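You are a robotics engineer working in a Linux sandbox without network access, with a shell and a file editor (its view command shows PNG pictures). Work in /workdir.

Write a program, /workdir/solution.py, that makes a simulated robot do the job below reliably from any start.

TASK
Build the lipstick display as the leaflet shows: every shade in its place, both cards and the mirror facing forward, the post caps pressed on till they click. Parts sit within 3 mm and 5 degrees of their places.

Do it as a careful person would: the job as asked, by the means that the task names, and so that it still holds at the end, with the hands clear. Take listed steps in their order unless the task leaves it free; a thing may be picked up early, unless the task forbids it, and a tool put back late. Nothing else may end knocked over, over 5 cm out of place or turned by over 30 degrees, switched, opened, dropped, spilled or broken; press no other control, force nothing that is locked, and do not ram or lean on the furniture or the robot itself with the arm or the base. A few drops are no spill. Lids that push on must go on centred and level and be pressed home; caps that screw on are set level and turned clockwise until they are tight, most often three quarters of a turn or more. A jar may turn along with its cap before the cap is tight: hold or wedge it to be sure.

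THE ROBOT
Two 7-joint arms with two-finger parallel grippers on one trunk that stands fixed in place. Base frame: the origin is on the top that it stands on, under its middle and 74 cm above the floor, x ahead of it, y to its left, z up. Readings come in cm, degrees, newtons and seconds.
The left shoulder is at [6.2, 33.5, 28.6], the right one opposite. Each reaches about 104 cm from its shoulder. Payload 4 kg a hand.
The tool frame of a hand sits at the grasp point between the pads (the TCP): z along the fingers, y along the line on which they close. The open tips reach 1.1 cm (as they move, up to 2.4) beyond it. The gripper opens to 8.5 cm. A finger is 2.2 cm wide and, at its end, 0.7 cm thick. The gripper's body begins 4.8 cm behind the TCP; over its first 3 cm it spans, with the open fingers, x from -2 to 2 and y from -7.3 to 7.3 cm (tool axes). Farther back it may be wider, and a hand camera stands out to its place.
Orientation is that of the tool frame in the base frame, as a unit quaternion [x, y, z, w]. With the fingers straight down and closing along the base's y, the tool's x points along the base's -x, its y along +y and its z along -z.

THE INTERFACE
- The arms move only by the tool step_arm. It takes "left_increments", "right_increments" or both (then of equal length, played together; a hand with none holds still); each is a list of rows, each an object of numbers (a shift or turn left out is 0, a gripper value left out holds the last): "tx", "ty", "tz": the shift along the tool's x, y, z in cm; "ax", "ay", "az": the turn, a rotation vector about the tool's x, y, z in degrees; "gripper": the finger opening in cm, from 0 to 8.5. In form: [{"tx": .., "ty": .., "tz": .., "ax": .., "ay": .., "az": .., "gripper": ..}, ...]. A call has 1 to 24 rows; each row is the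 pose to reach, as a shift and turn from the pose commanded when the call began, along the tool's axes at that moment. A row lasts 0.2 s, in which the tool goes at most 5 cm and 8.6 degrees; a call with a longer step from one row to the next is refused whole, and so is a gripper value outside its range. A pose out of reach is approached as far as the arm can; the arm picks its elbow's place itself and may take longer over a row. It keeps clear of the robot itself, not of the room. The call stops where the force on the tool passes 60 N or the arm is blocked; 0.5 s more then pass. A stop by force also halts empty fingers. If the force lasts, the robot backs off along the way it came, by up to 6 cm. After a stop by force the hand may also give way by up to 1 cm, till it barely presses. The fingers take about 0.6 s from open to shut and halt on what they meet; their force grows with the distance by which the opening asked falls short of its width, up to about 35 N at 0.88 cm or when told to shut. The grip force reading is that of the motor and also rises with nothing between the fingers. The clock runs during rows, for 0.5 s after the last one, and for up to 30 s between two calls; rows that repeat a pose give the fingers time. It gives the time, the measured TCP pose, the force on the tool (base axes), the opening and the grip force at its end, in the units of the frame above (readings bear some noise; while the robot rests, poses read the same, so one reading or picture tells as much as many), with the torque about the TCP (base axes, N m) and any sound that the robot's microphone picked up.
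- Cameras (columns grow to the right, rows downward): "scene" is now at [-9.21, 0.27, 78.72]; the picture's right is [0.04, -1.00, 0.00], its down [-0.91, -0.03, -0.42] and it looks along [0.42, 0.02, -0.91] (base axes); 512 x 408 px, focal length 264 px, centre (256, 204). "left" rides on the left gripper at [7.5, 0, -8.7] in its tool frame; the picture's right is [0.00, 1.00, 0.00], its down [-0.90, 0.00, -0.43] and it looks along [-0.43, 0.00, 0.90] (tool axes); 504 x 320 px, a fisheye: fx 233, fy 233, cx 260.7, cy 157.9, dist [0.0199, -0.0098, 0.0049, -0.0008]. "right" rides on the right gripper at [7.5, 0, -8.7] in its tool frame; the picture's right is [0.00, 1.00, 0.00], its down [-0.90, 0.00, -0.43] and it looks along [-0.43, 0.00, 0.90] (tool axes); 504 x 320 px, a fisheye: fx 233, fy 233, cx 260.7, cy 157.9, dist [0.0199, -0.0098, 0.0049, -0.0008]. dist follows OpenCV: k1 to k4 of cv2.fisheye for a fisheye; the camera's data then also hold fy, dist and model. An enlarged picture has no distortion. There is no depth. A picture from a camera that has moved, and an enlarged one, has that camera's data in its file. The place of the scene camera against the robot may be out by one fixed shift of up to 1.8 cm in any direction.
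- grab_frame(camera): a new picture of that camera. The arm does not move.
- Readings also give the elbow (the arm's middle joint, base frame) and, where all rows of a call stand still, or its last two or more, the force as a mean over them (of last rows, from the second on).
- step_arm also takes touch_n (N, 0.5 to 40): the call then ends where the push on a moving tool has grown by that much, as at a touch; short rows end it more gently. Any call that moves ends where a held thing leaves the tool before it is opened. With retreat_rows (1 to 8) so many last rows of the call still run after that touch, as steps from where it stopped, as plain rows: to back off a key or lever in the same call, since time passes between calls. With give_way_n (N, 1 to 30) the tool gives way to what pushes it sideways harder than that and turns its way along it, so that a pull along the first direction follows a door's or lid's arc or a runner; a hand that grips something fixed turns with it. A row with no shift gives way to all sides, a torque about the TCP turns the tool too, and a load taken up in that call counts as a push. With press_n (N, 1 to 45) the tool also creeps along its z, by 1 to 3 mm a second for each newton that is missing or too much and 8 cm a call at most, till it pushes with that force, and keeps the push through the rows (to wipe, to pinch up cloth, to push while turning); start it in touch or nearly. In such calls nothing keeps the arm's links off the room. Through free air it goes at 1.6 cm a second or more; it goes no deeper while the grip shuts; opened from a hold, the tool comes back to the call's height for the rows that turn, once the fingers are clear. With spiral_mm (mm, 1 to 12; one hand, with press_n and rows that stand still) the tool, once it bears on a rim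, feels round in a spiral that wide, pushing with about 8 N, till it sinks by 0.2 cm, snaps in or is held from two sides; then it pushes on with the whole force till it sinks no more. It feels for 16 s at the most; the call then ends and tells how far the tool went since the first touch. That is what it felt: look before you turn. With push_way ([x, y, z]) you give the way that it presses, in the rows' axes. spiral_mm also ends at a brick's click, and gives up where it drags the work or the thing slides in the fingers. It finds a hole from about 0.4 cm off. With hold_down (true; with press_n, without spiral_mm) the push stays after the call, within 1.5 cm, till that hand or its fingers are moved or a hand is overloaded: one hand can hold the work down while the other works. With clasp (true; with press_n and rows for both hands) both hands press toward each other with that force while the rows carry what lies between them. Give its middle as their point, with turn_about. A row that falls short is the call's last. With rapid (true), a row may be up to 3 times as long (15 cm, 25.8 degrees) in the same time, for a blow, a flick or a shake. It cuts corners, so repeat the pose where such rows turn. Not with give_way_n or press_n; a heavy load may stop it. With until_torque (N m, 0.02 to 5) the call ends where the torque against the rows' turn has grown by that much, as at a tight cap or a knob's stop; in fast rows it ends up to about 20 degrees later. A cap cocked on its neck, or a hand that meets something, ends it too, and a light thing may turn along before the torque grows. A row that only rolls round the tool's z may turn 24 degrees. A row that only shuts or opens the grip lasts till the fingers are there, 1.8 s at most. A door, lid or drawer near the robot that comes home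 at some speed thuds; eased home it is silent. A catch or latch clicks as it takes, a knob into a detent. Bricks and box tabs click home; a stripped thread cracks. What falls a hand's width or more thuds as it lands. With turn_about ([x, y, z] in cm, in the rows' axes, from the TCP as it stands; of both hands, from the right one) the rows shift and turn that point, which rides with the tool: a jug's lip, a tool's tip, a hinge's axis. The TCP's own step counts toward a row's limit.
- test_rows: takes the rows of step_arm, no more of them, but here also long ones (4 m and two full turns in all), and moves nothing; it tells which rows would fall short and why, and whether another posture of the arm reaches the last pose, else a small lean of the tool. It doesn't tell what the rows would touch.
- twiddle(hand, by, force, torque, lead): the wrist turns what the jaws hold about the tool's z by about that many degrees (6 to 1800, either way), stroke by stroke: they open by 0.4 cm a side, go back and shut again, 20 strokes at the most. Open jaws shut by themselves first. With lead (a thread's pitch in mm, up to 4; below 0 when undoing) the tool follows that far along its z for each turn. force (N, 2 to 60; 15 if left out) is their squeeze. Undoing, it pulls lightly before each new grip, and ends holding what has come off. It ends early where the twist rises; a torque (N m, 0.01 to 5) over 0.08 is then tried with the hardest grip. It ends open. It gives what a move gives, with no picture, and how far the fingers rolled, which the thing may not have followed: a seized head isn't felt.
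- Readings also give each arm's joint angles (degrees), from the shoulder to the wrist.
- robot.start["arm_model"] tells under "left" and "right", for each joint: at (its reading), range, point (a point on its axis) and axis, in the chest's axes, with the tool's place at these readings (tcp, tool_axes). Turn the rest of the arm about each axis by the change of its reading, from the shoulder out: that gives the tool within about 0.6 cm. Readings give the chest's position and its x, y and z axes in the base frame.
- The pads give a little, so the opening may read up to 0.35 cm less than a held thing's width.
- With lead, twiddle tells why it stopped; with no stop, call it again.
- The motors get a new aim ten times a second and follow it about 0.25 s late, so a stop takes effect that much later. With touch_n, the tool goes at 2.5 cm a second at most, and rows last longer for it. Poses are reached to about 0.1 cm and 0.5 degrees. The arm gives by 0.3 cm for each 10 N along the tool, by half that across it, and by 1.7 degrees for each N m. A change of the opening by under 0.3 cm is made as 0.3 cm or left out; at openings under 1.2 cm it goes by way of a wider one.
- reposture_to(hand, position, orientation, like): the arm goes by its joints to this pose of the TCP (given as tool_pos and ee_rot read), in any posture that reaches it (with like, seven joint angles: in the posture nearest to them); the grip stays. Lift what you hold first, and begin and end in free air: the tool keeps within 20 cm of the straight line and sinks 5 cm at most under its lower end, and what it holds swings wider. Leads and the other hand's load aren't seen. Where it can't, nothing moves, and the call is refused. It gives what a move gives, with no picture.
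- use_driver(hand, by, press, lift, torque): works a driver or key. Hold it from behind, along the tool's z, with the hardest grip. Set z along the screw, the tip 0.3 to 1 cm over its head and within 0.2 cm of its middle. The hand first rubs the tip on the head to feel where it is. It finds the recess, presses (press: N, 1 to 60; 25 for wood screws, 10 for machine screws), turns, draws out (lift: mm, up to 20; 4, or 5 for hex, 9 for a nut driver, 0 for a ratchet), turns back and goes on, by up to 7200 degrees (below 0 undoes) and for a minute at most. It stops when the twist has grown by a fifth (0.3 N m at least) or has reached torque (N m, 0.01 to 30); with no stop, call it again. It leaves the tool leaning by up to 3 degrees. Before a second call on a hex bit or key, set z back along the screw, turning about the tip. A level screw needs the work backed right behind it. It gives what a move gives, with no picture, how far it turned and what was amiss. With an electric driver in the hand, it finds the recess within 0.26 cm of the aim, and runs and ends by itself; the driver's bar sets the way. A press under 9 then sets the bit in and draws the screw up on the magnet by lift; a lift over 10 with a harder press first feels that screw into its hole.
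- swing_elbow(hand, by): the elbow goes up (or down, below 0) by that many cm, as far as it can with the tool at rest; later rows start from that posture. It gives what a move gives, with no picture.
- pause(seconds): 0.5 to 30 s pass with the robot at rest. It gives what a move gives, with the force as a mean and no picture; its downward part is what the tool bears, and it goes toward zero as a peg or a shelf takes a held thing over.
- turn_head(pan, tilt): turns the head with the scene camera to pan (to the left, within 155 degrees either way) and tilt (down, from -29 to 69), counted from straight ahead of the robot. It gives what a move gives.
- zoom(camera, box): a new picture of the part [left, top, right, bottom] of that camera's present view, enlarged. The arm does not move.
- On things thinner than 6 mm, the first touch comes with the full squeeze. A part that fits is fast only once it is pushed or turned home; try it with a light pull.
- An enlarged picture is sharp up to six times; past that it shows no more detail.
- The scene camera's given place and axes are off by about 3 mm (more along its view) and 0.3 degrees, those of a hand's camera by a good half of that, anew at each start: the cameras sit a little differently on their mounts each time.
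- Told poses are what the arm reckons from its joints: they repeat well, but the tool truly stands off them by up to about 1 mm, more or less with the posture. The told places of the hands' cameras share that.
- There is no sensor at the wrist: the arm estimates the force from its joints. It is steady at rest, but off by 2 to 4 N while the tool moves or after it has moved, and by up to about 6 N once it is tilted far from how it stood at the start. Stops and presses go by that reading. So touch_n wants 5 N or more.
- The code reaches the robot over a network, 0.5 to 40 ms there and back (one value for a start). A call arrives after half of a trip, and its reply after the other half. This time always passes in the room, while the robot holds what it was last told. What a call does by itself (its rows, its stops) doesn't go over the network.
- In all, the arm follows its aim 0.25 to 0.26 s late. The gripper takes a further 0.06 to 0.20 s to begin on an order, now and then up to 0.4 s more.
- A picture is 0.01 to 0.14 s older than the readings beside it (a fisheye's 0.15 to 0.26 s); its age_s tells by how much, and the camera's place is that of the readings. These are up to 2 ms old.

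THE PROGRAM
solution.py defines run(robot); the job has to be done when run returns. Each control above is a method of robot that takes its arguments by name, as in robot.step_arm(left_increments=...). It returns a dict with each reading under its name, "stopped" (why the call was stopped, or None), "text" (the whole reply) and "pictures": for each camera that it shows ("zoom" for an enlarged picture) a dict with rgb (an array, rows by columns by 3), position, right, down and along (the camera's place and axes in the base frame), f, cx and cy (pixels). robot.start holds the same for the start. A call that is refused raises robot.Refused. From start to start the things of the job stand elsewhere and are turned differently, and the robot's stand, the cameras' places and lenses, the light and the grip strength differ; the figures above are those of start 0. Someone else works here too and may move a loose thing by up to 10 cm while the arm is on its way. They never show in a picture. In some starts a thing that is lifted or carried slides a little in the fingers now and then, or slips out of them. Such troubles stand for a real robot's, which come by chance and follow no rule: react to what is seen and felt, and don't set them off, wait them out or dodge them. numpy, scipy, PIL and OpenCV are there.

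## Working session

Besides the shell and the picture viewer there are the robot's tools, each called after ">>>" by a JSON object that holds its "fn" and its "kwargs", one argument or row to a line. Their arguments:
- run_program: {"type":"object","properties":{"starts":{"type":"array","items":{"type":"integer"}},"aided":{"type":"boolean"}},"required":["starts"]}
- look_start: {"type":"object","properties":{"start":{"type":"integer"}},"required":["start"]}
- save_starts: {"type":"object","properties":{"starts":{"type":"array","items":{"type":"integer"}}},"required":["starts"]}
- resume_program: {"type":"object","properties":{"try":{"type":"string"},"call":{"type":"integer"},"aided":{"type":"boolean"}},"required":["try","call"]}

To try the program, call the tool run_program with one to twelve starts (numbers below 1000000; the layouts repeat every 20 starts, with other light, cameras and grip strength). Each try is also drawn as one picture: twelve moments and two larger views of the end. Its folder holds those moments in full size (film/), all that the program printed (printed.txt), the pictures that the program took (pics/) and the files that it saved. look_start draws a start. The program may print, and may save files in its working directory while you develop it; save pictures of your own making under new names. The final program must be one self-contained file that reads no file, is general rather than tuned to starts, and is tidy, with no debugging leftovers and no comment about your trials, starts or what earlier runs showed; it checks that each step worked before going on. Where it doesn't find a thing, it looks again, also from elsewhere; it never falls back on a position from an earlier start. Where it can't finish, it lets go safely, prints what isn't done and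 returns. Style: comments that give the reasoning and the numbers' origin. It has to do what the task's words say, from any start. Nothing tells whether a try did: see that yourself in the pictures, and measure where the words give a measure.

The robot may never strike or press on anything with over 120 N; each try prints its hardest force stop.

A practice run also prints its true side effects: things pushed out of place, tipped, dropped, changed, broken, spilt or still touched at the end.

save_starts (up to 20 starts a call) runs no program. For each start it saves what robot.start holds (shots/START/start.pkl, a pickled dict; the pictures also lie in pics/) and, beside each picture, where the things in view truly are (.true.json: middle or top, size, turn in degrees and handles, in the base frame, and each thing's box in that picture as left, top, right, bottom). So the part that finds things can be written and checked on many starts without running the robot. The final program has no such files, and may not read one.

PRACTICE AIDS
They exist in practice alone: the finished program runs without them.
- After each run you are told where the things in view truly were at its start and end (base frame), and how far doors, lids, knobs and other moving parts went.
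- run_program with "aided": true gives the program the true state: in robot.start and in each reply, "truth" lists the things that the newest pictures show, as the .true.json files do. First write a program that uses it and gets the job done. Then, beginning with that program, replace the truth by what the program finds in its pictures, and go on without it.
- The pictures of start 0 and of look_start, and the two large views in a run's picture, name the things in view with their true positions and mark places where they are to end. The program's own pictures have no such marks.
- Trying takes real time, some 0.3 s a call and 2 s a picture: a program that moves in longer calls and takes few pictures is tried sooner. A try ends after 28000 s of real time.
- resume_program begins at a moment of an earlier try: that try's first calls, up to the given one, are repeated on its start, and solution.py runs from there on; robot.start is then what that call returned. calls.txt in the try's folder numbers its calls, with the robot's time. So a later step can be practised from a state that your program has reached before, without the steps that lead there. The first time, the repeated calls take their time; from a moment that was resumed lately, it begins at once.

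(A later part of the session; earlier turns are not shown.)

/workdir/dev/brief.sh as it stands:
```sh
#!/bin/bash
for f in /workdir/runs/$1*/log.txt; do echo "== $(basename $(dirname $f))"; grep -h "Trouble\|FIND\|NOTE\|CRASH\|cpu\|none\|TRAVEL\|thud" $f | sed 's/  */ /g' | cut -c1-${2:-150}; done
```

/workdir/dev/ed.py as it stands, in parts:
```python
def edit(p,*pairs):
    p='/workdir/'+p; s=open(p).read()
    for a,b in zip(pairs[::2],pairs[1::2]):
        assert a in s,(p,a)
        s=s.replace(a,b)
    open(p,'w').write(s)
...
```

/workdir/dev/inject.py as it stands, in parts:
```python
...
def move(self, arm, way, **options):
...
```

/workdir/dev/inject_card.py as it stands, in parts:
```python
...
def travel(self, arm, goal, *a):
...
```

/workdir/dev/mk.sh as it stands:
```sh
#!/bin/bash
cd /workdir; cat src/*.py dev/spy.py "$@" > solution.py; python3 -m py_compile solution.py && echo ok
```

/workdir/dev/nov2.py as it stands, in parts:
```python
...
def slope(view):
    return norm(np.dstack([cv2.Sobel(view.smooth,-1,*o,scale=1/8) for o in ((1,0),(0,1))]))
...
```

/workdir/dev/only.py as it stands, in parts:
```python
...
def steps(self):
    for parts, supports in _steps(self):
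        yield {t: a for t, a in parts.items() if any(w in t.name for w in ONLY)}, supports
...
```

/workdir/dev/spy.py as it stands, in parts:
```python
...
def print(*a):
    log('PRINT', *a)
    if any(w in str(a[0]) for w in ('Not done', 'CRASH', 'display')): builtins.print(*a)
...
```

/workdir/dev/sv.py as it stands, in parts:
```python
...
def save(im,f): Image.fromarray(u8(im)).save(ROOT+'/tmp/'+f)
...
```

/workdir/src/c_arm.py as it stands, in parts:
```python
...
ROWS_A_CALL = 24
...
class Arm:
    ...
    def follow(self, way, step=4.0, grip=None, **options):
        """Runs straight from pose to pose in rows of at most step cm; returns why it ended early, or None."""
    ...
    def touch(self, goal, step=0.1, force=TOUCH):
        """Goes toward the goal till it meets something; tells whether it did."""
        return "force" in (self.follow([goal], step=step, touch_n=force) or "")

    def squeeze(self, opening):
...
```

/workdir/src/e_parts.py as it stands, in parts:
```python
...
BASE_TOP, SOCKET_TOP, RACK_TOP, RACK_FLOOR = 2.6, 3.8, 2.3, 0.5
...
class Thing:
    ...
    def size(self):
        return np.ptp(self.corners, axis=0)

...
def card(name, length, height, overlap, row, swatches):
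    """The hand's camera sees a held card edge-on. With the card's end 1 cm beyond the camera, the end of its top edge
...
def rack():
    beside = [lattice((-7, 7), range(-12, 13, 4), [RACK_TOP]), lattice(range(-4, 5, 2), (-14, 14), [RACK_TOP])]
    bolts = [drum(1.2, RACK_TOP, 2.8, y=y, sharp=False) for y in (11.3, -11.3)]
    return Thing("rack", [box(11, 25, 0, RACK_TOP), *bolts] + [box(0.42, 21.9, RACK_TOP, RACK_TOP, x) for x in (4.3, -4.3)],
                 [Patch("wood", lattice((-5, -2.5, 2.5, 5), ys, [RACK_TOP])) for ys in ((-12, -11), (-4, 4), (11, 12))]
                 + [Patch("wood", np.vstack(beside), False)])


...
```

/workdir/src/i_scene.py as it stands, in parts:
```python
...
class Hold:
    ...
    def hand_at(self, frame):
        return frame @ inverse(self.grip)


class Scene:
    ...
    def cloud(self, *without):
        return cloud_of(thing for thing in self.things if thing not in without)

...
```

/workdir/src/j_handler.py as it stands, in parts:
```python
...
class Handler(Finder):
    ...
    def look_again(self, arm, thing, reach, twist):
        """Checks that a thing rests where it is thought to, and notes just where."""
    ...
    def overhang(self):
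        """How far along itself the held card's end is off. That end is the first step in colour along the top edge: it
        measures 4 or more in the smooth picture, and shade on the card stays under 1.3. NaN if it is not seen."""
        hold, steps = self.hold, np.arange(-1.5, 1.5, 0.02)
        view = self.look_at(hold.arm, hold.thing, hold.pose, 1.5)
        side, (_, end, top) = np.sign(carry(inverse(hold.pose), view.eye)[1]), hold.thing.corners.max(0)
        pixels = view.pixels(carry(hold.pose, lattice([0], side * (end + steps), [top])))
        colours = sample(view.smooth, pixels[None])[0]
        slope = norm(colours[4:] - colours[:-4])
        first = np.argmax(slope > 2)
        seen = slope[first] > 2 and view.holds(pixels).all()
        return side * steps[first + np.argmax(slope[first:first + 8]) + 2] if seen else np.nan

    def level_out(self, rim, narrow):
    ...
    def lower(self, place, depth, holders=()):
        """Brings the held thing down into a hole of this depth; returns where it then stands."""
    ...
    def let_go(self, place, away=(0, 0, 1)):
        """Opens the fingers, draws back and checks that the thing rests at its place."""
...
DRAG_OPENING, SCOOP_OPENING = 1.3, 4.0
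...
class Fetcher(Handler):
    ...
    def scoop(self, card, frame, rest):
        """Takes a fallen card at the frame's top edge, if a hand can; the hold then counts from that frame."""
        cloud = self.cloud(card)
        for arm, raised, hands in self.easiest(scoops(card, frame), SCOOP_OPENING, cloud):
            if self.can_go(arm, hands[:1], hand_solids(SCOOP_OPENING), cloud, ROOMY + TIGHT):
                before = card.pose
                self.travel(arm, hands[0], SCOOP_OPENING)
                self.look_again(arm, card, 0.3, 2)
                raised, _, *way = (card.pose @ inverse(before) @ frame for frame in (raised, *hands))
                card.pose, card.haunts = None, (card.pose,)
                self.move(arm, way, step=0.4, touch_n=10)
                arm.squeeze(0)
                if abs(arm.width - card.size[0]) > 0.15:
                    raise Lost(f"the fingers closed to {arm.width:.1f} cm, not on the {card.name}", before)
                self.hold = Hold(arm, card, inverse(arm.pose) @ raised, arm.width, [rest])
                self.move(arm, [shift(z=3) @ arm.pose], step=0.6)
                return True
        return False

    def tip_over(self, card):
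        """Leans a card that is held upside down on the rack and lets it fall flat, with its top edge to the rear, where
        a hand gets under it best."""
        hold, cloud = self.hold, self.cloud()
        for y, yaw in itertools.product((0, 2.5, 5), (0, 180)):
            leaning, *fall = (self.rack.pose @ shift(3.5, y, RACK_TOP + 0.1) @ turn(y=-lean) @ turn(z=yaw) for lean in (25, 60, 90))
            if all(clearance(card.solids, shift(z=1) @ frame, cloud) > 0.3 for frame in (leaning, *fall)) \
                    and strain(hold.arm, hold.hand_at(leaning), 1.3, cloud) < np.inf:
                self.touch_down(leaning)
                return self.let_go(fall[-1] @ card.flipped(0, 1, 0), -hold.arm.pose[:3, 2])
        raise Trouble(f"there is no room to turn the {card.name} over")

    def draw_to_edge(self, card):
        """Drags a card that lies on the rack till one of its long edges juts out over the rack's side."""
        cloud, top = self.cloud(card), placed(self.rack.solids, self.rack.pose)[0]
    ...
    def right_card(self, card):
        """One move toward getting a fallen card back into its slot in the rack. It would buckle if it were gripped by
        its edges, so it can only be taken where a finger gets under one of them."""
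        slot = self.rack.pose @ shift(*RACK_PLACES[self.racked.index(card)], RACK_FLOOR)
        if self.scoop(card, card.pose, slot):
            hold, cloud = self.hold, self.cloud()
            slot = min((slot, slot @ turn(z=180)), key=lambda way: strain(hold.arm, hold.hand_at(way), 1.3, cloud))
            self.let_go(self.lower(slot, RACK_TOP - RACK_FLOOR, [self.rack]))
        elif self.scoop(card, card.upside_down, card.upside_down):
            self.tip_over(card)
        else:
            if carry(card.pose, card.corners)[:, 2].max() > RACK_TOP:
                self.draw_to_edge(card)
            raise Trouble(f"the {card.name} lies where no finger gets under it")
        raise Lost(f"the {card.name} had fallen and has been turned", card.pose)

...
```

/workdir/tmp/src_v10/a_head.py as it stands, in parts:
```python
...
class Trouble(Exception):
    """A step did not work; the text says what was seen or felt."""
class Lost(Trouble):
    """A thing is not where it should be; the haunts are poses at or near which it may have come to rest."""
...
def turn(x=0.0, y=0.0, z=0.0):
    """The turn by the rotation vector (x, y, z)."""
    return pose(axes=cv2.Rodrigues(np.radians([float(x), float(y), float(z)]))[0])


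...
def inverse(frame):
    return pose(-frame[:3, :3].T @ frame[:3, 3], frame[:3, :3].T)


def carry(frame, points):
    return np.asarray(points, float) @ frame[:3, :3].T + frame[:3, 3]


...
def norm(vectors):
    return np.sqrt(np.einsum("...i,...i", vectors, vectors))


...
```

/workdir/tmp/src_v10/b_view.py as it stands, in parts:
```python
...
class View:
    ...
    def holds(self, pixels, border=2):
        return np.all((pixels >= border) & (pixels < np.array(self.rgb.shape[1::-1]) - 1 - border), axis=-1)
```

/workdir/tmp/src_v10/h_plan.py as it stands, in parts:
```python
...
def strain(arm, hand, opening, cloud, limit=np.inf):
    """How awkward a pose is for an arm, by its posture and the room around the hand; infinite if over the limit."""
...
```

```bash
cd /workdir; grep -h "levelled" runs/03[45]*/log.txt | cut -c1-120; ls runs/035_start46/pics | wc -l; ls runs/034_start40/pics | head -5; python3 - <<'E'
from PIL import Image
ims=[Image.open(f'runs/055_start46/pics/{n}_zoom.png') for n in (471,479,487,497,582,591)]
print([i.size for i in ims])
W=sum(i.size[0] for i in ims[:3]); H=max(i.size[1] for i in ims)
o=Image.new('RGB',(1500,1000),'white')
for k,i in enumerate(ims):
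    i.thumbnail((500,500)); o.paste(i,(500*(k%3),500*(k//3)))
o.save('tmp/a.png')
E
```

```text
[384 418s] PRINT header card levelled at [ 0.03 -0.05  0.  ] 0.0
[1012 1106s] PRINT shade strip levelled at [ 0.02 -0.06 -0.  ] -0.02
[380 430s] PRINT header card levelled at [ 0.1  -0.02 -0.01] 0.0
[852 1001s] PRINT shade strip levelled at [ 0.   -0.06 -0.01] -0.02
[385 423s] PRINT header card levelled at [0.03 0.05 0.  ] 0.0
[799 914s] PRINT shade strip levelled at [-0.01 -0.04 -0.02] -0.02
[386 432s] PRINT header card levelled at [-0.01 -0.    0.01] 0.02
[819 985s] PRINT shade strip levelled at [-0.04 -0.01 -0.02] -0.0
[400 461s] PRINT header card levelled at [ 0.02 -0.04  0.01] 0.0
[902 1125s] PRINT shade strip levelled at [-0.   -0.05  0.03] 0.02
[1432 1521s] PRINT shade strip levelled at [-0.02  0.03 -0.  ] -0.0
[387 423s] PRINT header card levelled at [ 0.02 -0.04 -0.01] 0.0
[817 946s] PRINT shade strip levelled at [ 0.02 -0.05 -0.03] -0.02
[386 431s] PRINT header card levelled at [-0.05 -0.    1.84] -0.14
[403 446s] PRINT header card levelled at [0.05 0.01 0.48] 0.2
[825 979s] PRINT shade strip levelled at [-0.01 -0.04  0.03] -0.02
416
000_left.json
000_left.png
000_right.json
000_right.png
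000_scene.json
[(504, 504), (504, 504), (504, 504), (504, 504), (504, 504), (504, 504)]
```

View /workdir/tmp/a.png

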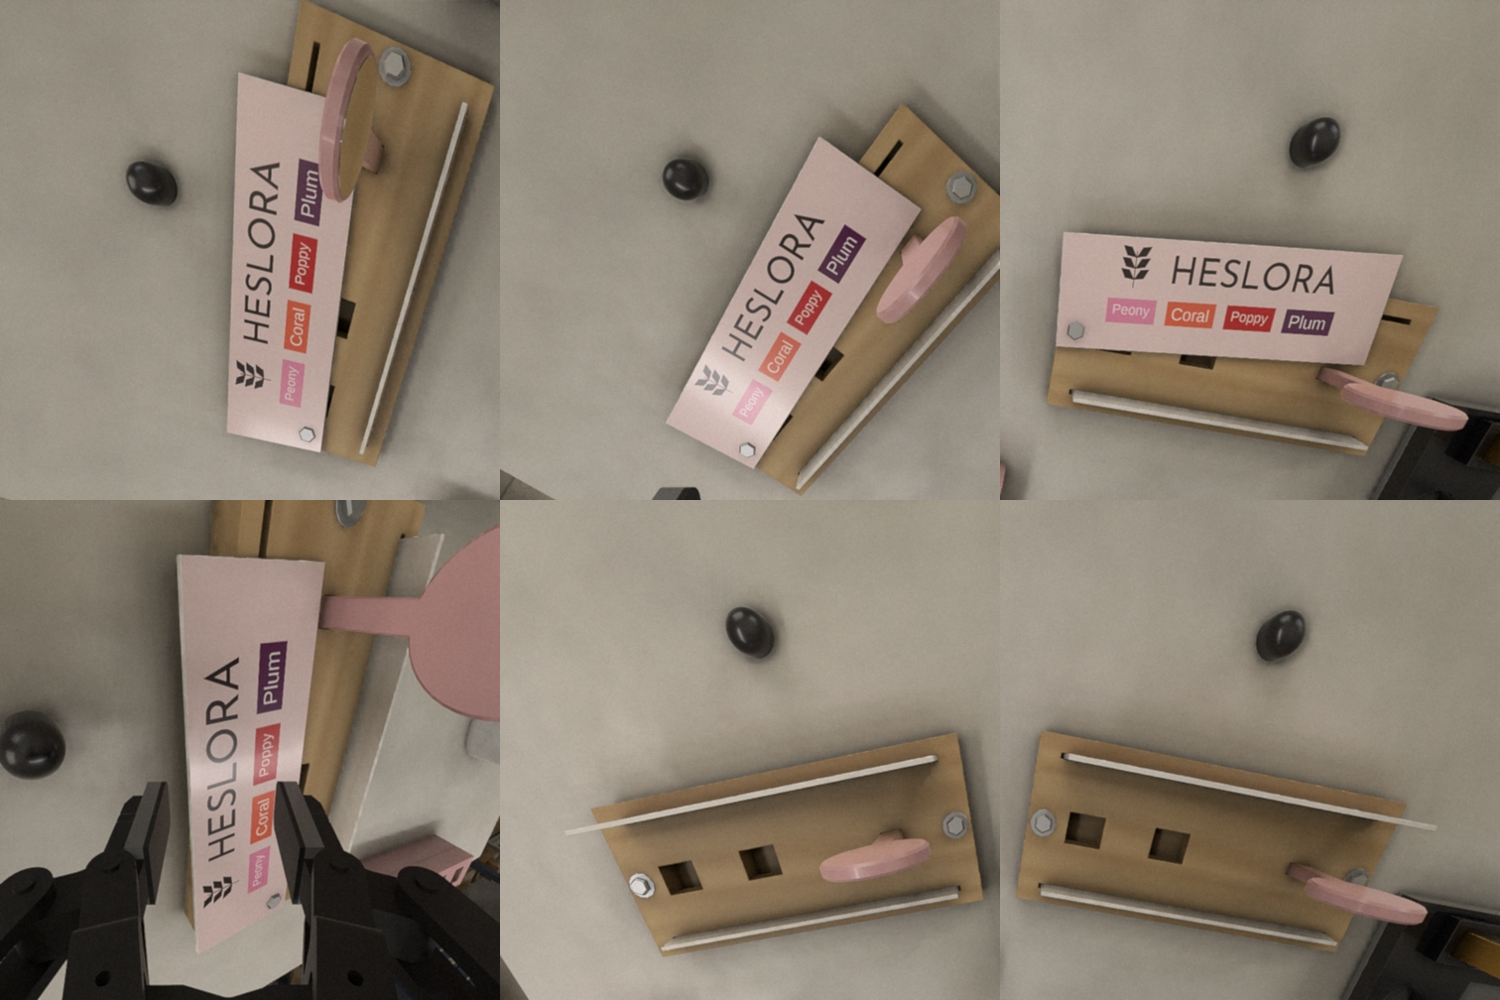

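```bash
cd /workdir; rm tmp/a.png; python3 - <<'E'
from PIL import Image, ImageDraw
import glob,re
calls=[int(l.split()[0]) for l in open('runs/055_start46/calls.txt') if l.strip().endswith('zoom') and int(l.split()[0])>355]
pics=sorted(glob.glob('runs/055_start46/pics/*_zoom.png'),key=lambda p:int(re.findall(r'(\d+)_zoom',p)[0]))
print(len(calls),len(pics))
m=dict(zip(calls,pics))
sel=[c for c in calls if c-355 in (116,122,222,236,298,216)]
print(sel)
o=Image.new('RGB',(1500,1000),'white')
for k,c in enumerate(sel):
    i=Image.open(m[c]); print(c,m[c],i.size); i.thumbnail((500,500)); o.paste(i,(500*(k%3),500*(k//3)))
o.save('tmp/a.png')
E
```

```text
68 69
[471, 477, 571, 577, 591, 653]
471 runs/055_start46/pics/511_zoom.png (504, 504)
477 runs/055_start46/pics/517_zoom.png (504, 504)
571 runs/055_start46/pics/609_zoom.png (504, 504)
577 runs/055_start46/pics/620_zoom.png (504, 504)
591 runs/055_start46/pics/636_zoom.png (504, 504)
653 runs/055_start46/pics/699_zoom.png (504, 504)
```

View /workdir/tmp/a.png

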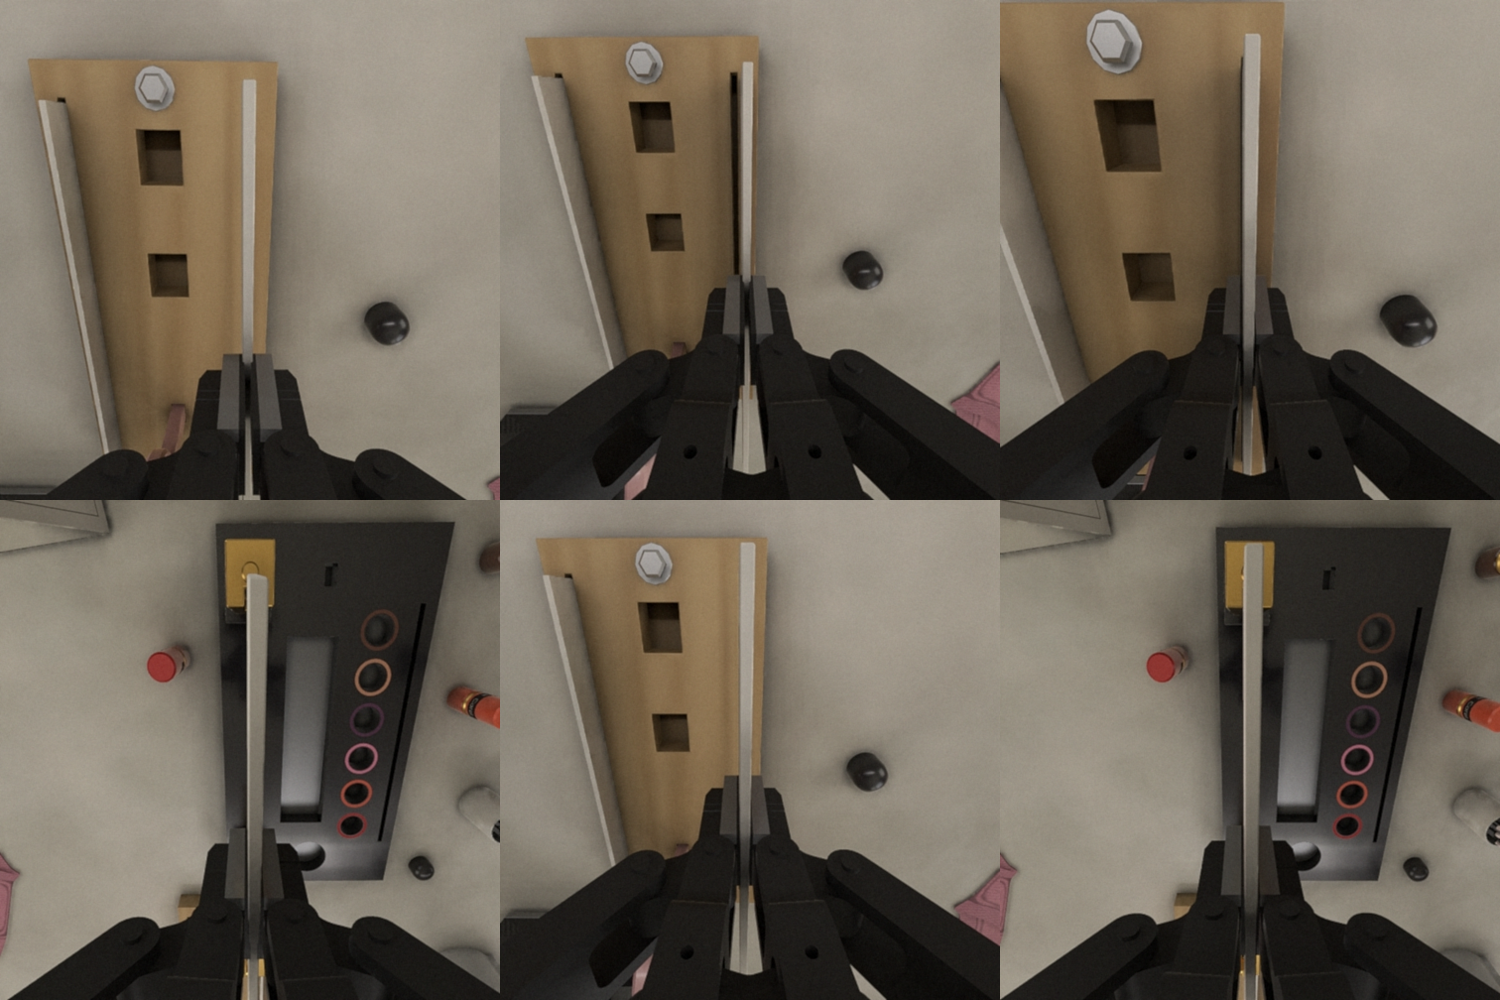

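```bash
cd /workdir/dev; cat ed.py; cat > e_tmp.py <<'E'
from ed import *
edit('../src/j_handler.py',
'''        seen = slope[first] > 2 and view.holds(pixels).all()
        return side * steps[first + np.argmax(slope[first:first + 8]) + 2] if seen else np.nan
''','''        return side * steps[first + np.argmax(slope[first:first + 8]) + 2] if slope[first] > 2 else np.nan
''',
'''                before = card.pose
                self.travel(arm, hands[0], SCOOP_OPENING)
                self.look_again(arm, card, 0.3, 2)
                raised, _, *way = (card.pose @ inverse(before) @ frame for frame in (raised, *hands))
                card.pose, card.haunts = None, (card.pose,)
                self.move(arm, way, step=0.4, touch_n=10)
''','''                before = card.pose      # found from three sides, it is truer than one slanting look can tell
                self.travel(arm, hands[0], SCOOP_OPENING)
                self.look_again(arm, card, 0.3, 2)
                card.pose, card.haunts = None, (before,)
                self.move(arm, hands[1:], step=0.4, touch_n=10)
''',
'''            hold, cloud = self.hold, self.cloud()
            slot = min((slot, slot @ turn(z=180)), key=lambda way: strain(hold.arm, hold.hand_at(way), 1.3, cloud))
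            self.let_go(self.lower(slot, RACK_TOP - RACK_FLOOR, [self.rack]))
        elif self.scoop(card, card.upside_down, card.upside_down):
            self.tip_over(card)
        else:
            if carry(card.pose, card.corners)[:, 2].max() > RACK_TOP:
                self.draw_to_edge(card)
            raise Trouble(f"the {card.name} lies where no finger gets under it")
        raise Lost(f"the {card.name} had fallen and has been turned", card.pose)
''','''            if strain(self.hold.arm, self.hold.hand_at(slot), 1.3, self.cloud()) == np.inf:
                slot = slot @ turn(z=180)
            return self.let_go(self.lower(slot, RACK_TOP - RACK_FLOOR, [self.rack]))
        if self.scoop(card, card.upside_down, card.upside_down):
            self.tip_over(card)
            raise Lost(f"the {card.name} lay the wrong way round and has been tipped over", card.pose)
        if carry(card.pose, card.corners)[:, 2].max() > RACK_TOP:
            self.draw_to_edge(card)
        raise Trouble(f"the {card.name} lies where no finger gets under it")
''',
'''        """One move toward getting a fallen card back into its slot in the rack. It would buckle if it were gripped by
        its edges, so it can only be taken where a finger gets under one of them."""''',
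'''        """Gets a fallen card back into its slot in the rack, or one move nearer to that. It would buckle if it were
        gripped by its edges, so it can only be taken where a finger gets under one of them."""''')
edit('../src/c_arm.py',
'''        """Goes toward the goal till it meets something; tells whether it did."""
        return "force" in (self.follow([goal], step=step, touch_n=force) or "")
''','''        """Goes toward the goal till it meets something; tells whether it did. The force counts from the beginning of a
        call, so the whole way has to fit into one."""
        step = max(step, norm((goal - self.pose)[:3, 3]) / ROWS_A_CALL)
        return "force" in (self.follow([goal], step=step, touch_n=force) or "")
''')
E
python3 e_tmp.py; cat cfg.py inject.py inject_card.py only.py resume.py from.py; cat all.sh
```

```text
def edit(p,*pairs):
    p='/workdir/'+p; s=open(p).read()
    for a,b in zip(pairs[::2],pairs[1::2]):
        assert a in s,(p,a)
        s=s.replace(a,b)
    open(p,'w').write(s)
def span(p,first,after,new):
    p='/workdir/'+p; s=open(p).read(); a=s.index(first); b=s.index(after,a+1) if after else len(s)
    open(p,'w').write(s[:a]+new+s[b:])
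SEED=1; WHICH=('post','mirror','pink gloss','red gloss','pot','red lip','purple lip'); SHARE=(0.05,0.5); SKIP=('strip','orange','beige','purple gloss','pink lip','brown')


# drops on purpose, to practise the recovery
DROPPED = set(); RNG = np.random.default_rng(SEED)
_move = Scene.move
def move(self, arm, way, **options):
    h = self.hold
    if h and len(way) > 3 and sys._getframe(1).f_code.co_name == 'travel' and h.thing not in DROPPED and any(w in h.thing.name for w in WHICH):
        DROPPED.add(h.thing); k = max(int(len(way) * RNG.uniform(*SHARE)), 1)
        if k > 1: arm.follow(way[:k - 1], step=1.0)
        start = arm.pose; rows = arm.rows([between(start, way[k - 1], s / 4) for s in range(1, 9)], start)
        for r in rows[3:]: r['gripper'] = h.width + 0.8
        arm.note(arm.call('step_arm', **{arm.side + '_increments': rows})); arm.aim = arm.pose; arm.squeeze(0)
        log('NOTE dropped', h.thing.name, ps(h.pose)); self.check_hold()
    _move(self, arm, way, **options)
Scene.move = move

# lets a card fall from a given offset to its slot, once
DROPPED = set(); _travel2 = Scene.travel
def travel(self, arm, goal, *a):
    h = self.hold
    if h and h.thing.name in DROPS and h.thing not in DROPPED:
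        DROPPED.add(h.thing); dx, dy, z, v = DROPS[h.thing.name]
        arm.follow([shift(z=z - h.pose[2, 3]) @ arm.pose]); arm.follow([shift(dx, dy + 3 * v) @ h.hand_at(level(h.pose) @ turn(y=LEAN) @ inverse(level(h.pose)) @ h.pose)], step=1.0)
        start = arm.pose; rows = arm.rows([shift(y=-v * s) @ start for s in range(1, 9)], start)
        for r in rows[2:]: r['gripper'] = 1.25
        arm.note(arm.call('step_arm', **{arm.side + '_increments': rows})); arm.aim = arm.pose; arm.follow([arm.pose @ shift(z=-5)]); arm.rest(1); arm.squeeze(0)
        log('NOTE dropped', h.thing.name, ps(h.pose)); self.check_hold()
    _travel2(self, arm, goal, *a)
Scene.travel = travel

_steps = Builder.steps
def steps(self):
    for parts, supports in _steps(self):
        yield {t: a for t, a in parts.items() if any(w in t.name for w in ONLY)}, supports
Builder.steps = steps

# resumes from a saved state: FROM = (run folder, call)
def survey(self):
    folder = f'/workdir/runs/{FROM[0]}'; s = pickle.load(open(f'{folder}/state{FROM[1]}.pkl', 'rb')); v = pickle.load(open(f'{folder}/views.pkl', 'rb'))
    for t, p in zip(self.things, s['poses']): t.pose = p
    self.done = {self.things[i] for i in s['done']}
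    for a, d in zip(self.arms, s['arms']):
        a.__dict__.update(d)
        if a.side == s['working']: self.working = a
    def unpack(d):
        w = View.__new__(View); w.__dict__ = dict(d); w.likenesses = {}; return w
    self.first_views, self.bare, self.table = [unpack(d) for d in v['views']], v['bare'], v['table']
Scene.survey = survey
_init = Arm.__init__
def init(self, robot, side):
    import glob
    st = next(st for f in sorted(glob.glob('/workdir/runs/*_' + FROM[0].split('_')[1] + '/start.pkl')) for st in [pickle.load(open(f, 'rb'))] if 'arm_model' in st and 'scene' in st['pictures'])
    now = robot.start
    class R: start = {**st, **{k: v for k, v in now.items() if k != 'pictures'}}
    _init(self, R, side); self.robot = robot
Arm.__init__ = init
FROM=('035_start46',355)
ONLY=('header',); DROPS={'header card':(-4.0,2,2.6,0.0)}; ROUNDS=3; LEAN=25
#!/bin/bash
cd /workdir/dev; export OMP_NUM_THREADS=1 OPENBLAS_NUM_THREADS=1
python3 dry.py $1 0 2 4 6 8 10 12 14 16 18 > ../tmp/d1.txt 2>&1 &
python3 dry.py $1 1 3 5 7 9 11 13 15 17 19 > ../tmp/d2.txt 2>&1; wait; cat ../tmp/d1.txt ../tmp/d2.txt | awk '{ if (NF>3) print; else n++ } END {print n, "clean"}'Traceback (most recent call last):
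  File "/workdir/dev/e_tmp.py", line 2, in <module>
    edit('../src/j_handler.py',
    ~~~~^^^^^^^^^^^^^^^^^^^^^^^
    '''        seen = slope[first] > 2 and view.holds(pixels).all()
    ^^^^^^^^^^^^^^^^^^^^^^^^^^^^^^^^^^^^^^^^^^^^^^^^^^^^^^^^^^^^^^^
    ...<37 lines>...
    '''        """Gets a fallen card back into its slot in the rack, or one move nearer to that. It would buckle if it were
    ^^^^^^^^^^^^^^^^^^^^^^^^^^^^^^^^^^^^^^^^^^^^^^^^^^^^^^^^^^^^^^^^^^^^^^^^^^^^^^^^^^^^^^^^^^^^^^^^^^^^^^^^^^^^^^^^^^^^^^^
            gripped by its edges, so it can only be taken where a finger gets under one of them."""''')
            ^^^^^^^^^^^^^^^^^^^^^^^^^^^^^^^^^^^^^^^^^^^^^^^^^^^^^^^^^^^^^^^^^^^^^^^^^^^^^^^^^^^^^^^^^^^
  File "/workdir/dev/ed.py", line 2, in edit
    p='/workdir/'+p; s=open(p).read()
                       ~~~~^^^
FileNotFoundError: [Errno 2] No such file or directory: '/workdir/../src/j_handler.py'
```

```bash
cd /workdir/dev; sed -i "s#'../src/#'src/#" e_tmp.py; python3 e_tmp.py && ./mk.sh && cp -r ../src ../tmp/src_v11
```

```text
ok
```

>>> {"fn": "run_program", "kwargs": {
  "starts": [48,49,50,51]
}}

```text
start 48: the program ran to its end; ended at 1393 s after 1164 calls; force stops 0; side effects: none; picture: runs/056_start48/film.png
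truly, at the start (base frame, cm): grooved post middle [42.0, 40.0, 8.9], turned -90.0 degrees; grooved post middle [42.0, 34.0, 8.9], turned -90.0 degrees; header card middle [46.3, 31.5, 4.0], turned -90.0 degrees; shade strip middle [37.7, 31.5, 2.4], turned -90.0 degrees; round mirror middle [42.0, 24.5, 6.6], turned -90.0 degrees; gloss riser middle [57.3, 22.7, 2.2], turned 114.0 degrees; wand pot middle [58.2, 40.1, 3.4], turned 5.0 degrees; red tester lipstick middle [15.8, -36.1, 3.6], turned -93.0 degrees; orange tester lipstick middle [53.7, -10.3, 3.6], turned 170.0 degrees; pink tester lipstick middle [17.5, -11.8, 3.6], turned -37.0 degrees; purple tester lipstick middle [34.1, -47.3, 3.6], turned 110.0 degrees; beige tester lipstick middle [10.7, -45.9, 3.6], turned 8.0 degrees; brown tester lipstick middle [53.3, 0.0, 3.6], turned 62.0 degrees; pink tester gloss middle [31.3, -25.5, 3.9], turned -109.0 degrees; orange tester gloss middle [28.4, -33.8, 3.9], turned -76.0 degrees; red tester gloss middle [35.2, -22.5, 3.9], turned -85.0 degrees
truly, at the end (base frame, cm): grooved post middle [39.2, 10.5, 9.2], turned -90.0 degrees; grooved post middle [39.2, -12.5, 9.2], turned 90.0 degrees; header card middle [39.2, -1.0, 13.1], turned -90.0 degrees; shade strip middle [25.7, -1.0, 2.7], turned -90.0 degrees; round mirror middle [33.0, -13.8, 6.9], turned -90.0 degrees; gloss riser middle [34.1, -1.0, 3.0], turned 90.0 degrees; wand pot middle [33.1, 11.8, 4.2], turned -70.0 degrees; red tester lipstick middle [28.8, 8.0, 4.4], turned 27.0 degrees; orange tester lipstick middle [28.8, 4.4, 4.4], turned -115.0 degrees; pink tester lipstick middle [28.9, 0.8, 4.4], turned -127.0 degrees; purple tester lipstick middle [28.7, -2.8, 4.4], turned -99.0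 degrees; beige tester lipstick middle [28.8, -6.3, 4.4], turned -157.0 degrees; brown tester lipstick middle [28.8, -9.9, 4.4], turned 152.0 degrees; pink tester gloss middle [34.1, 5.0, 7.3], turned -90.0 degrees; orange tester gloss middle [34.1, 1.0, 7.3], turned -90.0 degrees; red tester gloss middle [34.1, -3.0, 7.3], turned -90.0 degrees
The display is built.

start 49: the program ran to its end; ended at 1482 s after 1217 calls; force stops 0; side effects: none; picture: runs/056_start49/film.png
truly, at the start (base frame, cm): grooved post middle [37.0, 35.0, 8.9], turned -90.0 degrees; grooved post middle [37.0, 29.0, 8.9], turned -90.0 degrees; header card middle [41.3, 26.5, 4.0], turned -90.0 degrees; shade strip middle [32.7, 26.5, 2.4], turned -90.0 degrees; round mirror middle [37.0, 19.5, 6.6], turned -90.0 degrees; gloss riser middle [11.1, 20.9, 2.2], turned -157.0 degrees; wand pot middle [47.4, 25.4, 3.4], turned -76.0 degrees; red tester lipstick middle [48.7, -10.9, 3.6], turned -50.0 degrees; orange tester lipstick middle [11.8, -3.5, 3.6], turned -123.0 degrees; pink tester lipstick middle [13.7, -27.4, 3.6], turned 43.0 degrees; purple tester lipstick middle [23.4, -46.3, 3.6], turned 13.0 degrees; beige tester lipstick middle [15.1, -44.7, 3.6], turned -1.0 degrees; brown tester lipstick middle [27.7, -36.1, 3.6], turned 11.0 degrees; pink tester gloss middle [36.9, -43.1, 3.9], turned -54.0 degrees; orange tester gloss middle [26.5, -41.7, 3.9], turned -74.0 degrees; red tester gloss middle [39.9, -16.0, 3.9], turned -57.0 degrees
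truly, at the end (base frame, cm): grooved post middle [34.2, 5.5, 9.2], turned -90.0 degrees; grooved post middle [34.2, -17.5, 9.2], turned 90.0 degrees; header card middle [34.2, -6.1, 13.1], turned -90.0 degrees; shade strip middle [20.7, -6.1, 2.7], turned -90.0 degrees; round mirror middle [28.0, -18.8, 6.9], turned -90.0 degrees; gloss riser middle [29.0, -6.0, 3.0], turned -90.0 degrees; wand pot middle [28.0, 6.7, 4.2], turned -121.0 degrees; red tester lipstick middle [23.8, 3.1, 4.4], turned 25.0 degrees; orange tester lipstick middle [23.8, -0.5, 4.4], turned -167.0 degrees; pink tester lipstick middle [23.8, -4.3, 4.4], turned -78.0 degrees; purple tester lipstick middle [23.9, -7.8, 4.4], turned 178.0 degrees; beige tester lipstick middle [23.8, -11.5, 4.4], turned 164.0 degrees; brown tester lipstick middle [23.8, -15.1, 4.4], turned 147.0 degrees; pink tester gloss middle [29.0, 0.0, 7.3], turned -90.0 degrees; orange tester gloss middle [29.0, -4.0, 7.3], turned -90.0 degrees; red tester gloss middle [29.1, -8.1, 7.3], turned -89.0 degrees
The display is built.

start 50: the program ran to its end; ended at 1859 s after 1582 calls; force stops 0; side effects: none; picture: runs/056_start50/film.png
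truly, at the start (base frame, cm): grooved post middle [42.0, 40.0, 8.9], turned -90.0 degrees; grooved post middle [42.0, 34.0, 8.9], turned -90.0 degrees; header card middle [46.3, 31.5, 4.0], turned -90.0 degrees; shade strip middle [37.7, 31.5, 2.4], turned -90.0 degrees; round mirror middle [42.0, 24.5, 6.6], turned -90.0 degrees; gloss riser middle [11.9, 19.7, 2.2], turned 169.0 degrees; wand pot middle [14.2, -3.3, 3.4], turned 41.0 degrees; red tester lipstick middle [14.9, -20.0, 3.6], turned -86.0 degrees; orange tester lipstick middle [28.4, -35.1, 3.6], turned -93.0 degrees; pink tester lipstick middle [35.9, -39.2, 3.6], turned -121.0 degrees; purple tester lipstick middle [19.4, -36.2, 3.6], turned -33.0 degrees; beige tester lipstick middle [18.1, -40.9, 3.6], turned 72.0 degrees; brown tester lipstick middle [34.4, -32.5, 3.6], turned 13.0 degrees; pink tester gloss middle [42.7, -37.4, 3.9], turned -97.0 degrees; orange tester gloss middle [38.2, -44.4, 3.9], turned -101.0 degrees; red tester gloss middle [29.1, -28.1, 3.9], turned -56.0 degrees
truly, at the end (base frame, cm): grooved post middle [39.2, 10.5, 9.2], turned -90.0 degrees; grooved post middle [39.2, -12.5, 9.2], turned 90.0 degrees; header card middle [39.2, -1.1, 13.1], turned -90.0 degrees; shade strip middle [25.7, -1.0, 2.7], turned -90.0 degrees; round mirror middle [33.0, -13.8, 6.9], turned -90.0 degrees; gloss riser middle [34.0, -0.9, 3.0], turned -90.0 degrees; wand pot middle [33.0, 11.9, 4.2], turned -140.0 degrees; red tester lipstick middle [28.9, 7.9, 4.4], turned -71.0 degrees; orange tester lipstick middle [28.8, 4.4, 4.4], turned -137.0 degrees; pink tester lipstick middle [28.9, 0.8, 4.4], turned -43.0 degrees; purple tester lipstick middle [28.7, -2.8, 4.4], turned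 162.0 degrees; beige tester lipstick middle [28.8, -6.4, 4.4], turned -138.0 degrees; brown tester lipstick middle [28.9, -10.0, 4.4], turned 133.0 degrees; pink tester gloss middle [34.0, 5.1, 7.3], turned -90.0 degrees; orange tester gloss middle [34.0, 1.0, 7.3], turned -89.0 degrees; red tester gloss middle [34.0, -2.9, 7.3], turned -89.0 degrees
The display is built.

start 51: the program ran to its end; ended at 1298 s after 1144 calls; force stops 0; side effects: none; picture: runs/056_start51/film.png
truly, at the start (base frame, cm): grooved post middle [42.0, 40.0, 8.9], turned -90.0 degrees; grooved post middle [42.0, 34.0, 8.9], turned -90.0 degrees; header card middle [46.3, 31.5, 4.0], turned -90.0 degrees; shade strip middle [37.7, 31.5, 2.4], turned -90.0 degrees; round mirror middle [42.0, 24.5, 6.6], turned -90.0 degrees; gloss riser middle [20.1, 37.6, 2.2], turned 80.0 degrees; wand pot middle [55.9, 31.9, 3.4], turned 9.0 degrees; red tester lipstick middle [11.2, -21.8, 3.6], turned 99.0 degrees; orange tester lipstick middle [44.6, -41.1, 3.6], turned -109.0 degrees; pink tester lipstick middle [44.7, -16.4, 3.6], turned -79.0 degrees; purple tester lipstick middle [26.9, -31.1, 3.6], turned 171.0 degrees; beige tester lipstick middle [48.8, 1.0, 3.6], turned 89.0 degrees; brown tester lipstick middle [20.5, -36.4, 3.6], turned 131.0 degrees; pink tester gloss middle [45.2, -30.1, 3.9], turned -114.0 degrees; orange tester gloss middle [39.8, -42.9, 3.9], turned -81.0 degrees; red tester gloss middle [35.6, -22.5, 3.9], turned -52.0 degrees
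truly, at the end (base frame, cm): grooved post middle [39.2, 10.5, 9.2], turned -90.0 degrees; grooved post middle [39.2, -12.5, 9.2], turned 90.0 degrees; header card middle [39.2, -1.0, 13.1], turned -90.0 degrees; shade strip middle [25.8, -1.1, 2.7], turned -90.0 degrees; round mirror middle [33.0, -13.9, 6.9], turned -90.0 degrees; gloss riser middle [34.0, -1.1, 3.0], turned 90.0 degrees; wand pot middle [33.0, 11.7, 4.2], turned -51.0 degrees; red tester lipstick middle [28.7, 8.0, 4.4], turned 24.0 degrees; orange tester lipstick middle [28.8, 4.4, 4.4], turned -34.0 degrees; pink tester lipstick middle [28.8, 0.8, 4.4], turned -49.0 degrees; purple tester lipstick middle [28.8, -2.7, 4.4], turned -69.0 degrees; beige tester lipstick middle [28.8, -6.5, 4.4], turned 89.0 degrees; brown tester lipstick middle [28.9, -10.0, 4.4], turned -94.0 degrees; pink tester gloss middle [34.0, 4.9, 7.3], turned -90.0 degrees; orange tester gloss middle [34.0, 0.9, 7.3], turned -89.0 degrees; red tester gloss middle [33.9, -3.1, 7.3], turned -90.0 degrees
The display is built.
```

```bash
cd /workdir; dev/brief.sh 056 170; grep -h "levelled\|snap" runs/056*/log.txt | sed 's/  */ /g' | cut -c1-200
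```

```text
== 056_start48
[1164 1393s] cpu 52 MB 588
== 056_start49
[1217 1482s] cpu 54 MB 602
== 056_start50
[387 436s] PRINT Trouble: the header card hangs askew.
[625 713s] step r 24 {} pos [15.09 17.89 26.29] F [-1.1 2.6 0.6] [-0.57 0.17 0.04] w 0.0 19.7 | heard: thud / stopped in row 7 (right hand): the held thing left the tool 
[626 715s] PRINT Trouble: the gloss riser has slipped out of the fingers.
[650 734s] FIND gloss riser [14.87 18.27 -0. ] yaw -88.7 tilt 0.0 []
[800 946s] PRINT Trouble: the red gloss has slipped out of the fingers.
[825 964s] FIND red gloss [ 33.63 -11.79 2.56] yaw 11.6 tilt 0.0 []
[1044 1221s] step l 24 {} pos [18.24 -1.3 14.75] F [-0.8 -1.4 -0.9] [ 0.05 -0.14 -0.11] w 0.0 24.0 | heard: thud / stopped in row 6 (left hand): the held thing left the t
[1045 1222s] PRINT Trouble: the wand pot has slipped out of the fingers.
[1218 1384s] FIND wand pot [ 7.28 12.44 1.83] yaw 38.7 tilt 90.6 []
[1582 1859s] cpu 85 MB 670
== 056_start51
[1144 1298s] cpu 51 MB 578
[390 435s] PRINT header card levelled at [-0.05 0.09 0.01] 0.02 3.99
[470 524s] step l 8 {'press_n': 35} pos [39.58 10.4 21.28] F [-3.4 0.4 33.6] [0.25 0.14 0.14] w 0.0 34.4 | heard: snap HEARD
[535 609s] step r 8 {'press_n': 25} pos [ 39.46 -12.46 21.3 ] F [-0.5 -2.2 25.9] [ 0.09 -0.1 -0.07] w 0.0 35.0 | heard: snap HEARD
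[839 986s] PRINT shade strip levelled at [ 0. -0.04 -0.04] -0.0 1.21
[386 423s] PRINT header card levelled at [ 0.04 -0.07 0.03] 0.0 3.99
[475 532s] step r 8 {'press_n': 25} pos [34.37 5.73 21.33] F [-1.7 -1.8 23.8] [ 0.04 -0.14 0.05] w 0.0 24.2 | heard: snap HEARD
[541 618s] step l 8 {'press_n': 35} pos [ 34.51 -17.85 21.36] F [-1.4 3.1 35.8] [ 0.17 -0.31 0. ] w 0.0 24.1 | heard: snap HEARD
[876 1055s] PRINT shade strip levelled at [ 0.02 -0.01 -0.03] -0.02 1.23
[387 436s] PRINT header card levelled at [ 0.13 -0.1 -0.03] 0.0 4.06
[399 456s] PRINT header card levelled at [ 0.05 0.04 -0.02] 0.0 4.06
[452 514s] PRINT header card levelled at [-0.02 -0.05 0.01] 0.0 4.04
[533 597s] step l 8 {'press_n': 15} pos [39.37 10.43 21.29] F [-0.4 0. 14.9] [-0.01 -0.09 -0.23] w 0.0 21.0 | heard: snap HEARD
[599 684s] step r 8 {'press_n': 25} pos [ 39.48 -12.42 21.33] F [-2. 0.3 24.8] [-0.43 0.01 -0.02] w 0.0 21.2 | heard: snap HEARD
[1000 1182s] PRINT shade strip levelled at [-0. -0.05 0.12] 0.02 1.33
[388 423s] PRINT header card levelled at [ 0.03 -0.05 1.13] -0.14 4.05
[394 429s] PRINT header card levelled at [-0. -0.04 0.06] 0.0 2.93
[474 513s] step l 8 {'press_n': 25} pos [39.49 10.34 21.32] F [-0.6 2.5 25.2] [-0.2 0.18 0.02] w 0.0 24.4 | heard: snap HEARD
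[539 596s] step r 8 {'press_n': 25} pos [ 39.56 -12.43 21.32] F [-1.5 -1.8 25.4] [0.2 0.03 0.02] w 0.0 24.0 | heard: snap HEARD
[825 931s] PRINT shade strip levelled at [-0.05 0.03 -0.02] -0.02 1.33
```

View /workdir/runs/056_start50/film.png

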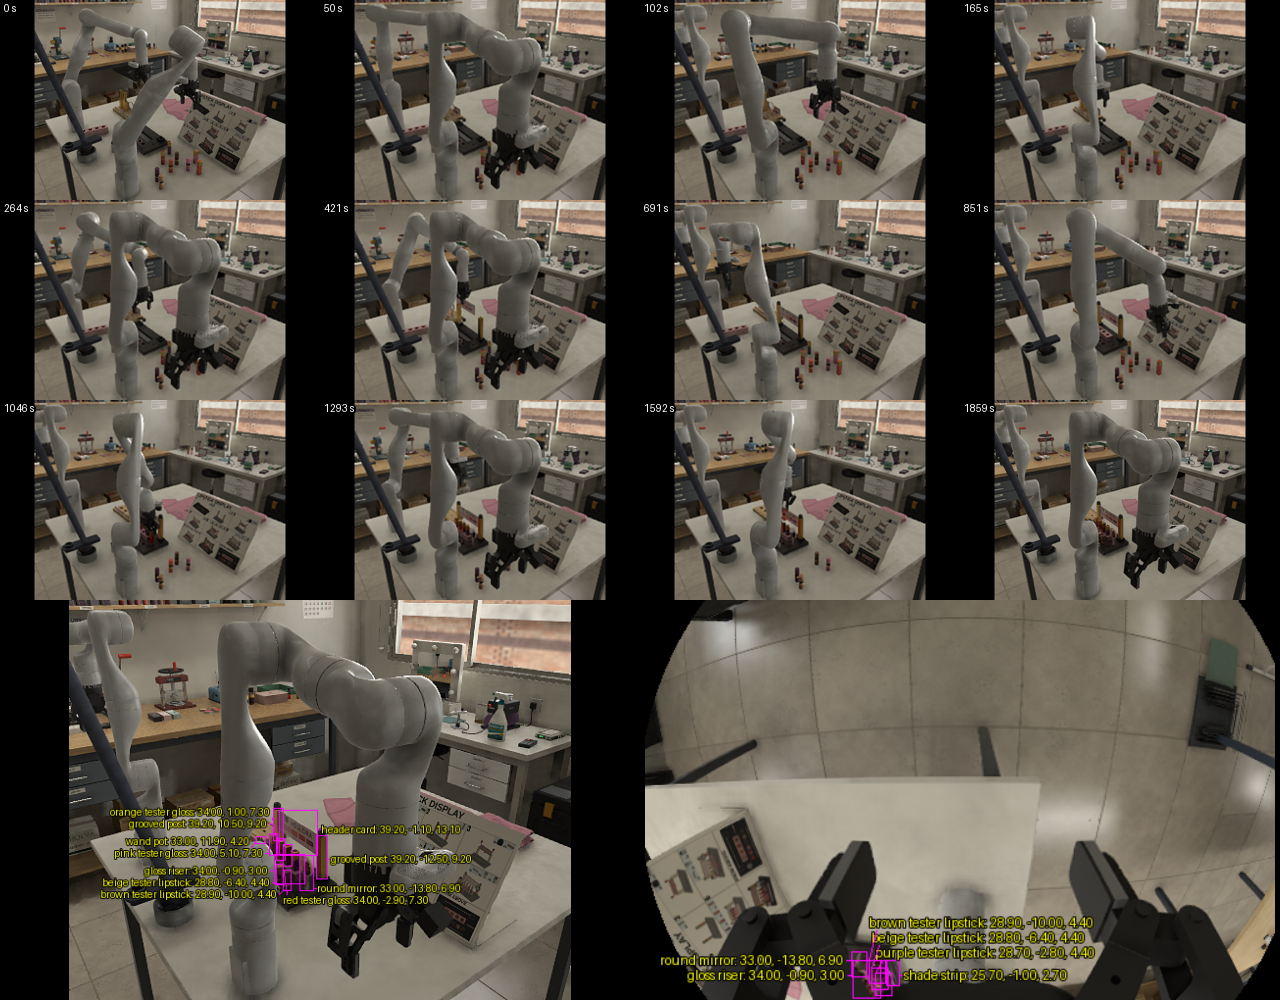

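```bash
cd /workdir; grep -h -B3 "header card levelled" runs/056*/log.txt runs/034*/log.txt | grep -v REGARD | grep "step\|levelled" | sed 's/  */ /g' | cut -c1-170
```

```text
[388 434s] step l 24 {'touch_n': 16} pos [38.48 1.24 22.07] F [-2.2 -2.1 2.9] [ 0.58 -0.21 0.16] w 0.29 39.6 | stopped in row 24 (left hand): TOUCH 
[390 435s] PRINT header card levelled at [-0.05 0.09 0.01] 0.02 3.99
[384 422s] step l 24 {'touch_n': 16} pos [33.79 -3.81 22.11] F [-1.5 0.9 1.9] [-0.08 -0.15 0.1 ] w 0.3 28.9 | stopped in row 24 (left hand): TOUCH 
[386 423s] PRINT header card levelled at [ 0.04 -0.07 0.03] 0.0 3.99
[385 435s] step l 24 {'touch_n': 16} pos [38.65 1.26 22.06] F [-3.2 1. 14.3] [-0.09 -0.26 -0.17] w 0.28 25.9 | 
[387 436s] PRINT header card levelled at [ 0.13 -0.1 -0.03] 0.0 4.06
[397 455s] step l 24 {'touch_n': 16} pos [45.76 33.88 7.57] F [-2.5 -1.9 0.7] [ 0.17 -0.25 0.01] w 0.28 25.2 | stopped in row 20 (left hand): TOUCH 
[399 456s] PRINT header card levelled at [ 0.05 0.04 -0.02] 0.0 4.06
[450 513s] step l 24 {'touch_n': 16} pos [38.46 1.28 22.08] F [-2.9 0.4 1.5] [-0.26 -0.5 -0.08] w 0.28 25.6 | stopped in row 24 (left hand): TOUCH 
[452 514s] PRINT header card levelled at [-0.02 -0.05 0.01] 0.0 4.04
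[386 422s] step l 24 {'touch_n': 16} pos [38.65 1.19 23.17] F [-0.9 1.1 3. ] [-0.31 -0.28 0.07] w 0.28 28.8 | stopped in row 18 (left hand): TOUCH 
[388 423s] PRINT header card levelled at [ 0.03 -0.05 1.13] -0.14 4.05
[392 428s] step l 13 {'touch_n': 16} pos [38.59 1.28 23.21] F [0.5 3.4 3.2] [-0.36 -0.01 0.08] w 0.28 28.7 | stopped in row 13 (left hand): TOUCH 
[394 429s] PRINT header card levelled at [-0. -0.04 0.06] 0.0 2.93
[382 417s] step l 20 {'touch_n': 8} pos [38.5 1.29 23.46] F [0.4 0.5 1. ] [ 0.29 -0.12 -0.02] w 0.28 24.6 | stopped in row 20 (left hand): TOUCH 
[384 418s] PRINT header card levelled at [ 0.03 -0.05 0. ] 0.0
[378 428s] step l 20 {'touch_n': 8} pos [38.64 -8.65 23.54] F [-1.2 0.5 4.8] [-0.15 -0.21 0.08] w 0.29 34.4 | 
[380 430s] PRINT header card levelled at [ 0.1 -0.02 -0.01] 0.0
[383 422s] step l 20 {'touch_n': 8} pos [33.45 -3.77 23.46] F [1.4 0.7 1.5] [-0.03 0. 0.03] w 0.28 31.9 | stopped in row 20 (left hand): TOUCH 
[385 423s] PRINT header card levelled at [0.03 0.05 0. ] 0.0
[384 431s] step l 20 {'touch_n': 8} pos [38.57 1.25 23.52] F [-0.2 0.3 2.8] [-0.23 -0.08 -0.01] w 0.27 31.5 | stopped in row 20 (left hand): TOUCH 
[386 432s] PRINT header card levelled at [-0.01 -0. 0.01] 0.02
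[398 460s] step l 20 {'touch_n': 8} pos [28.53 -3.66 23.51] F [0.1 0.4 2.2] [0.15 0.05 0.02] w 0.29 38.2 | stopped in row 20 (left hand): TOUCH 
[400 461s] PRINT header card levelled at [ 0.02 -0.04 0.01] 0.0
```

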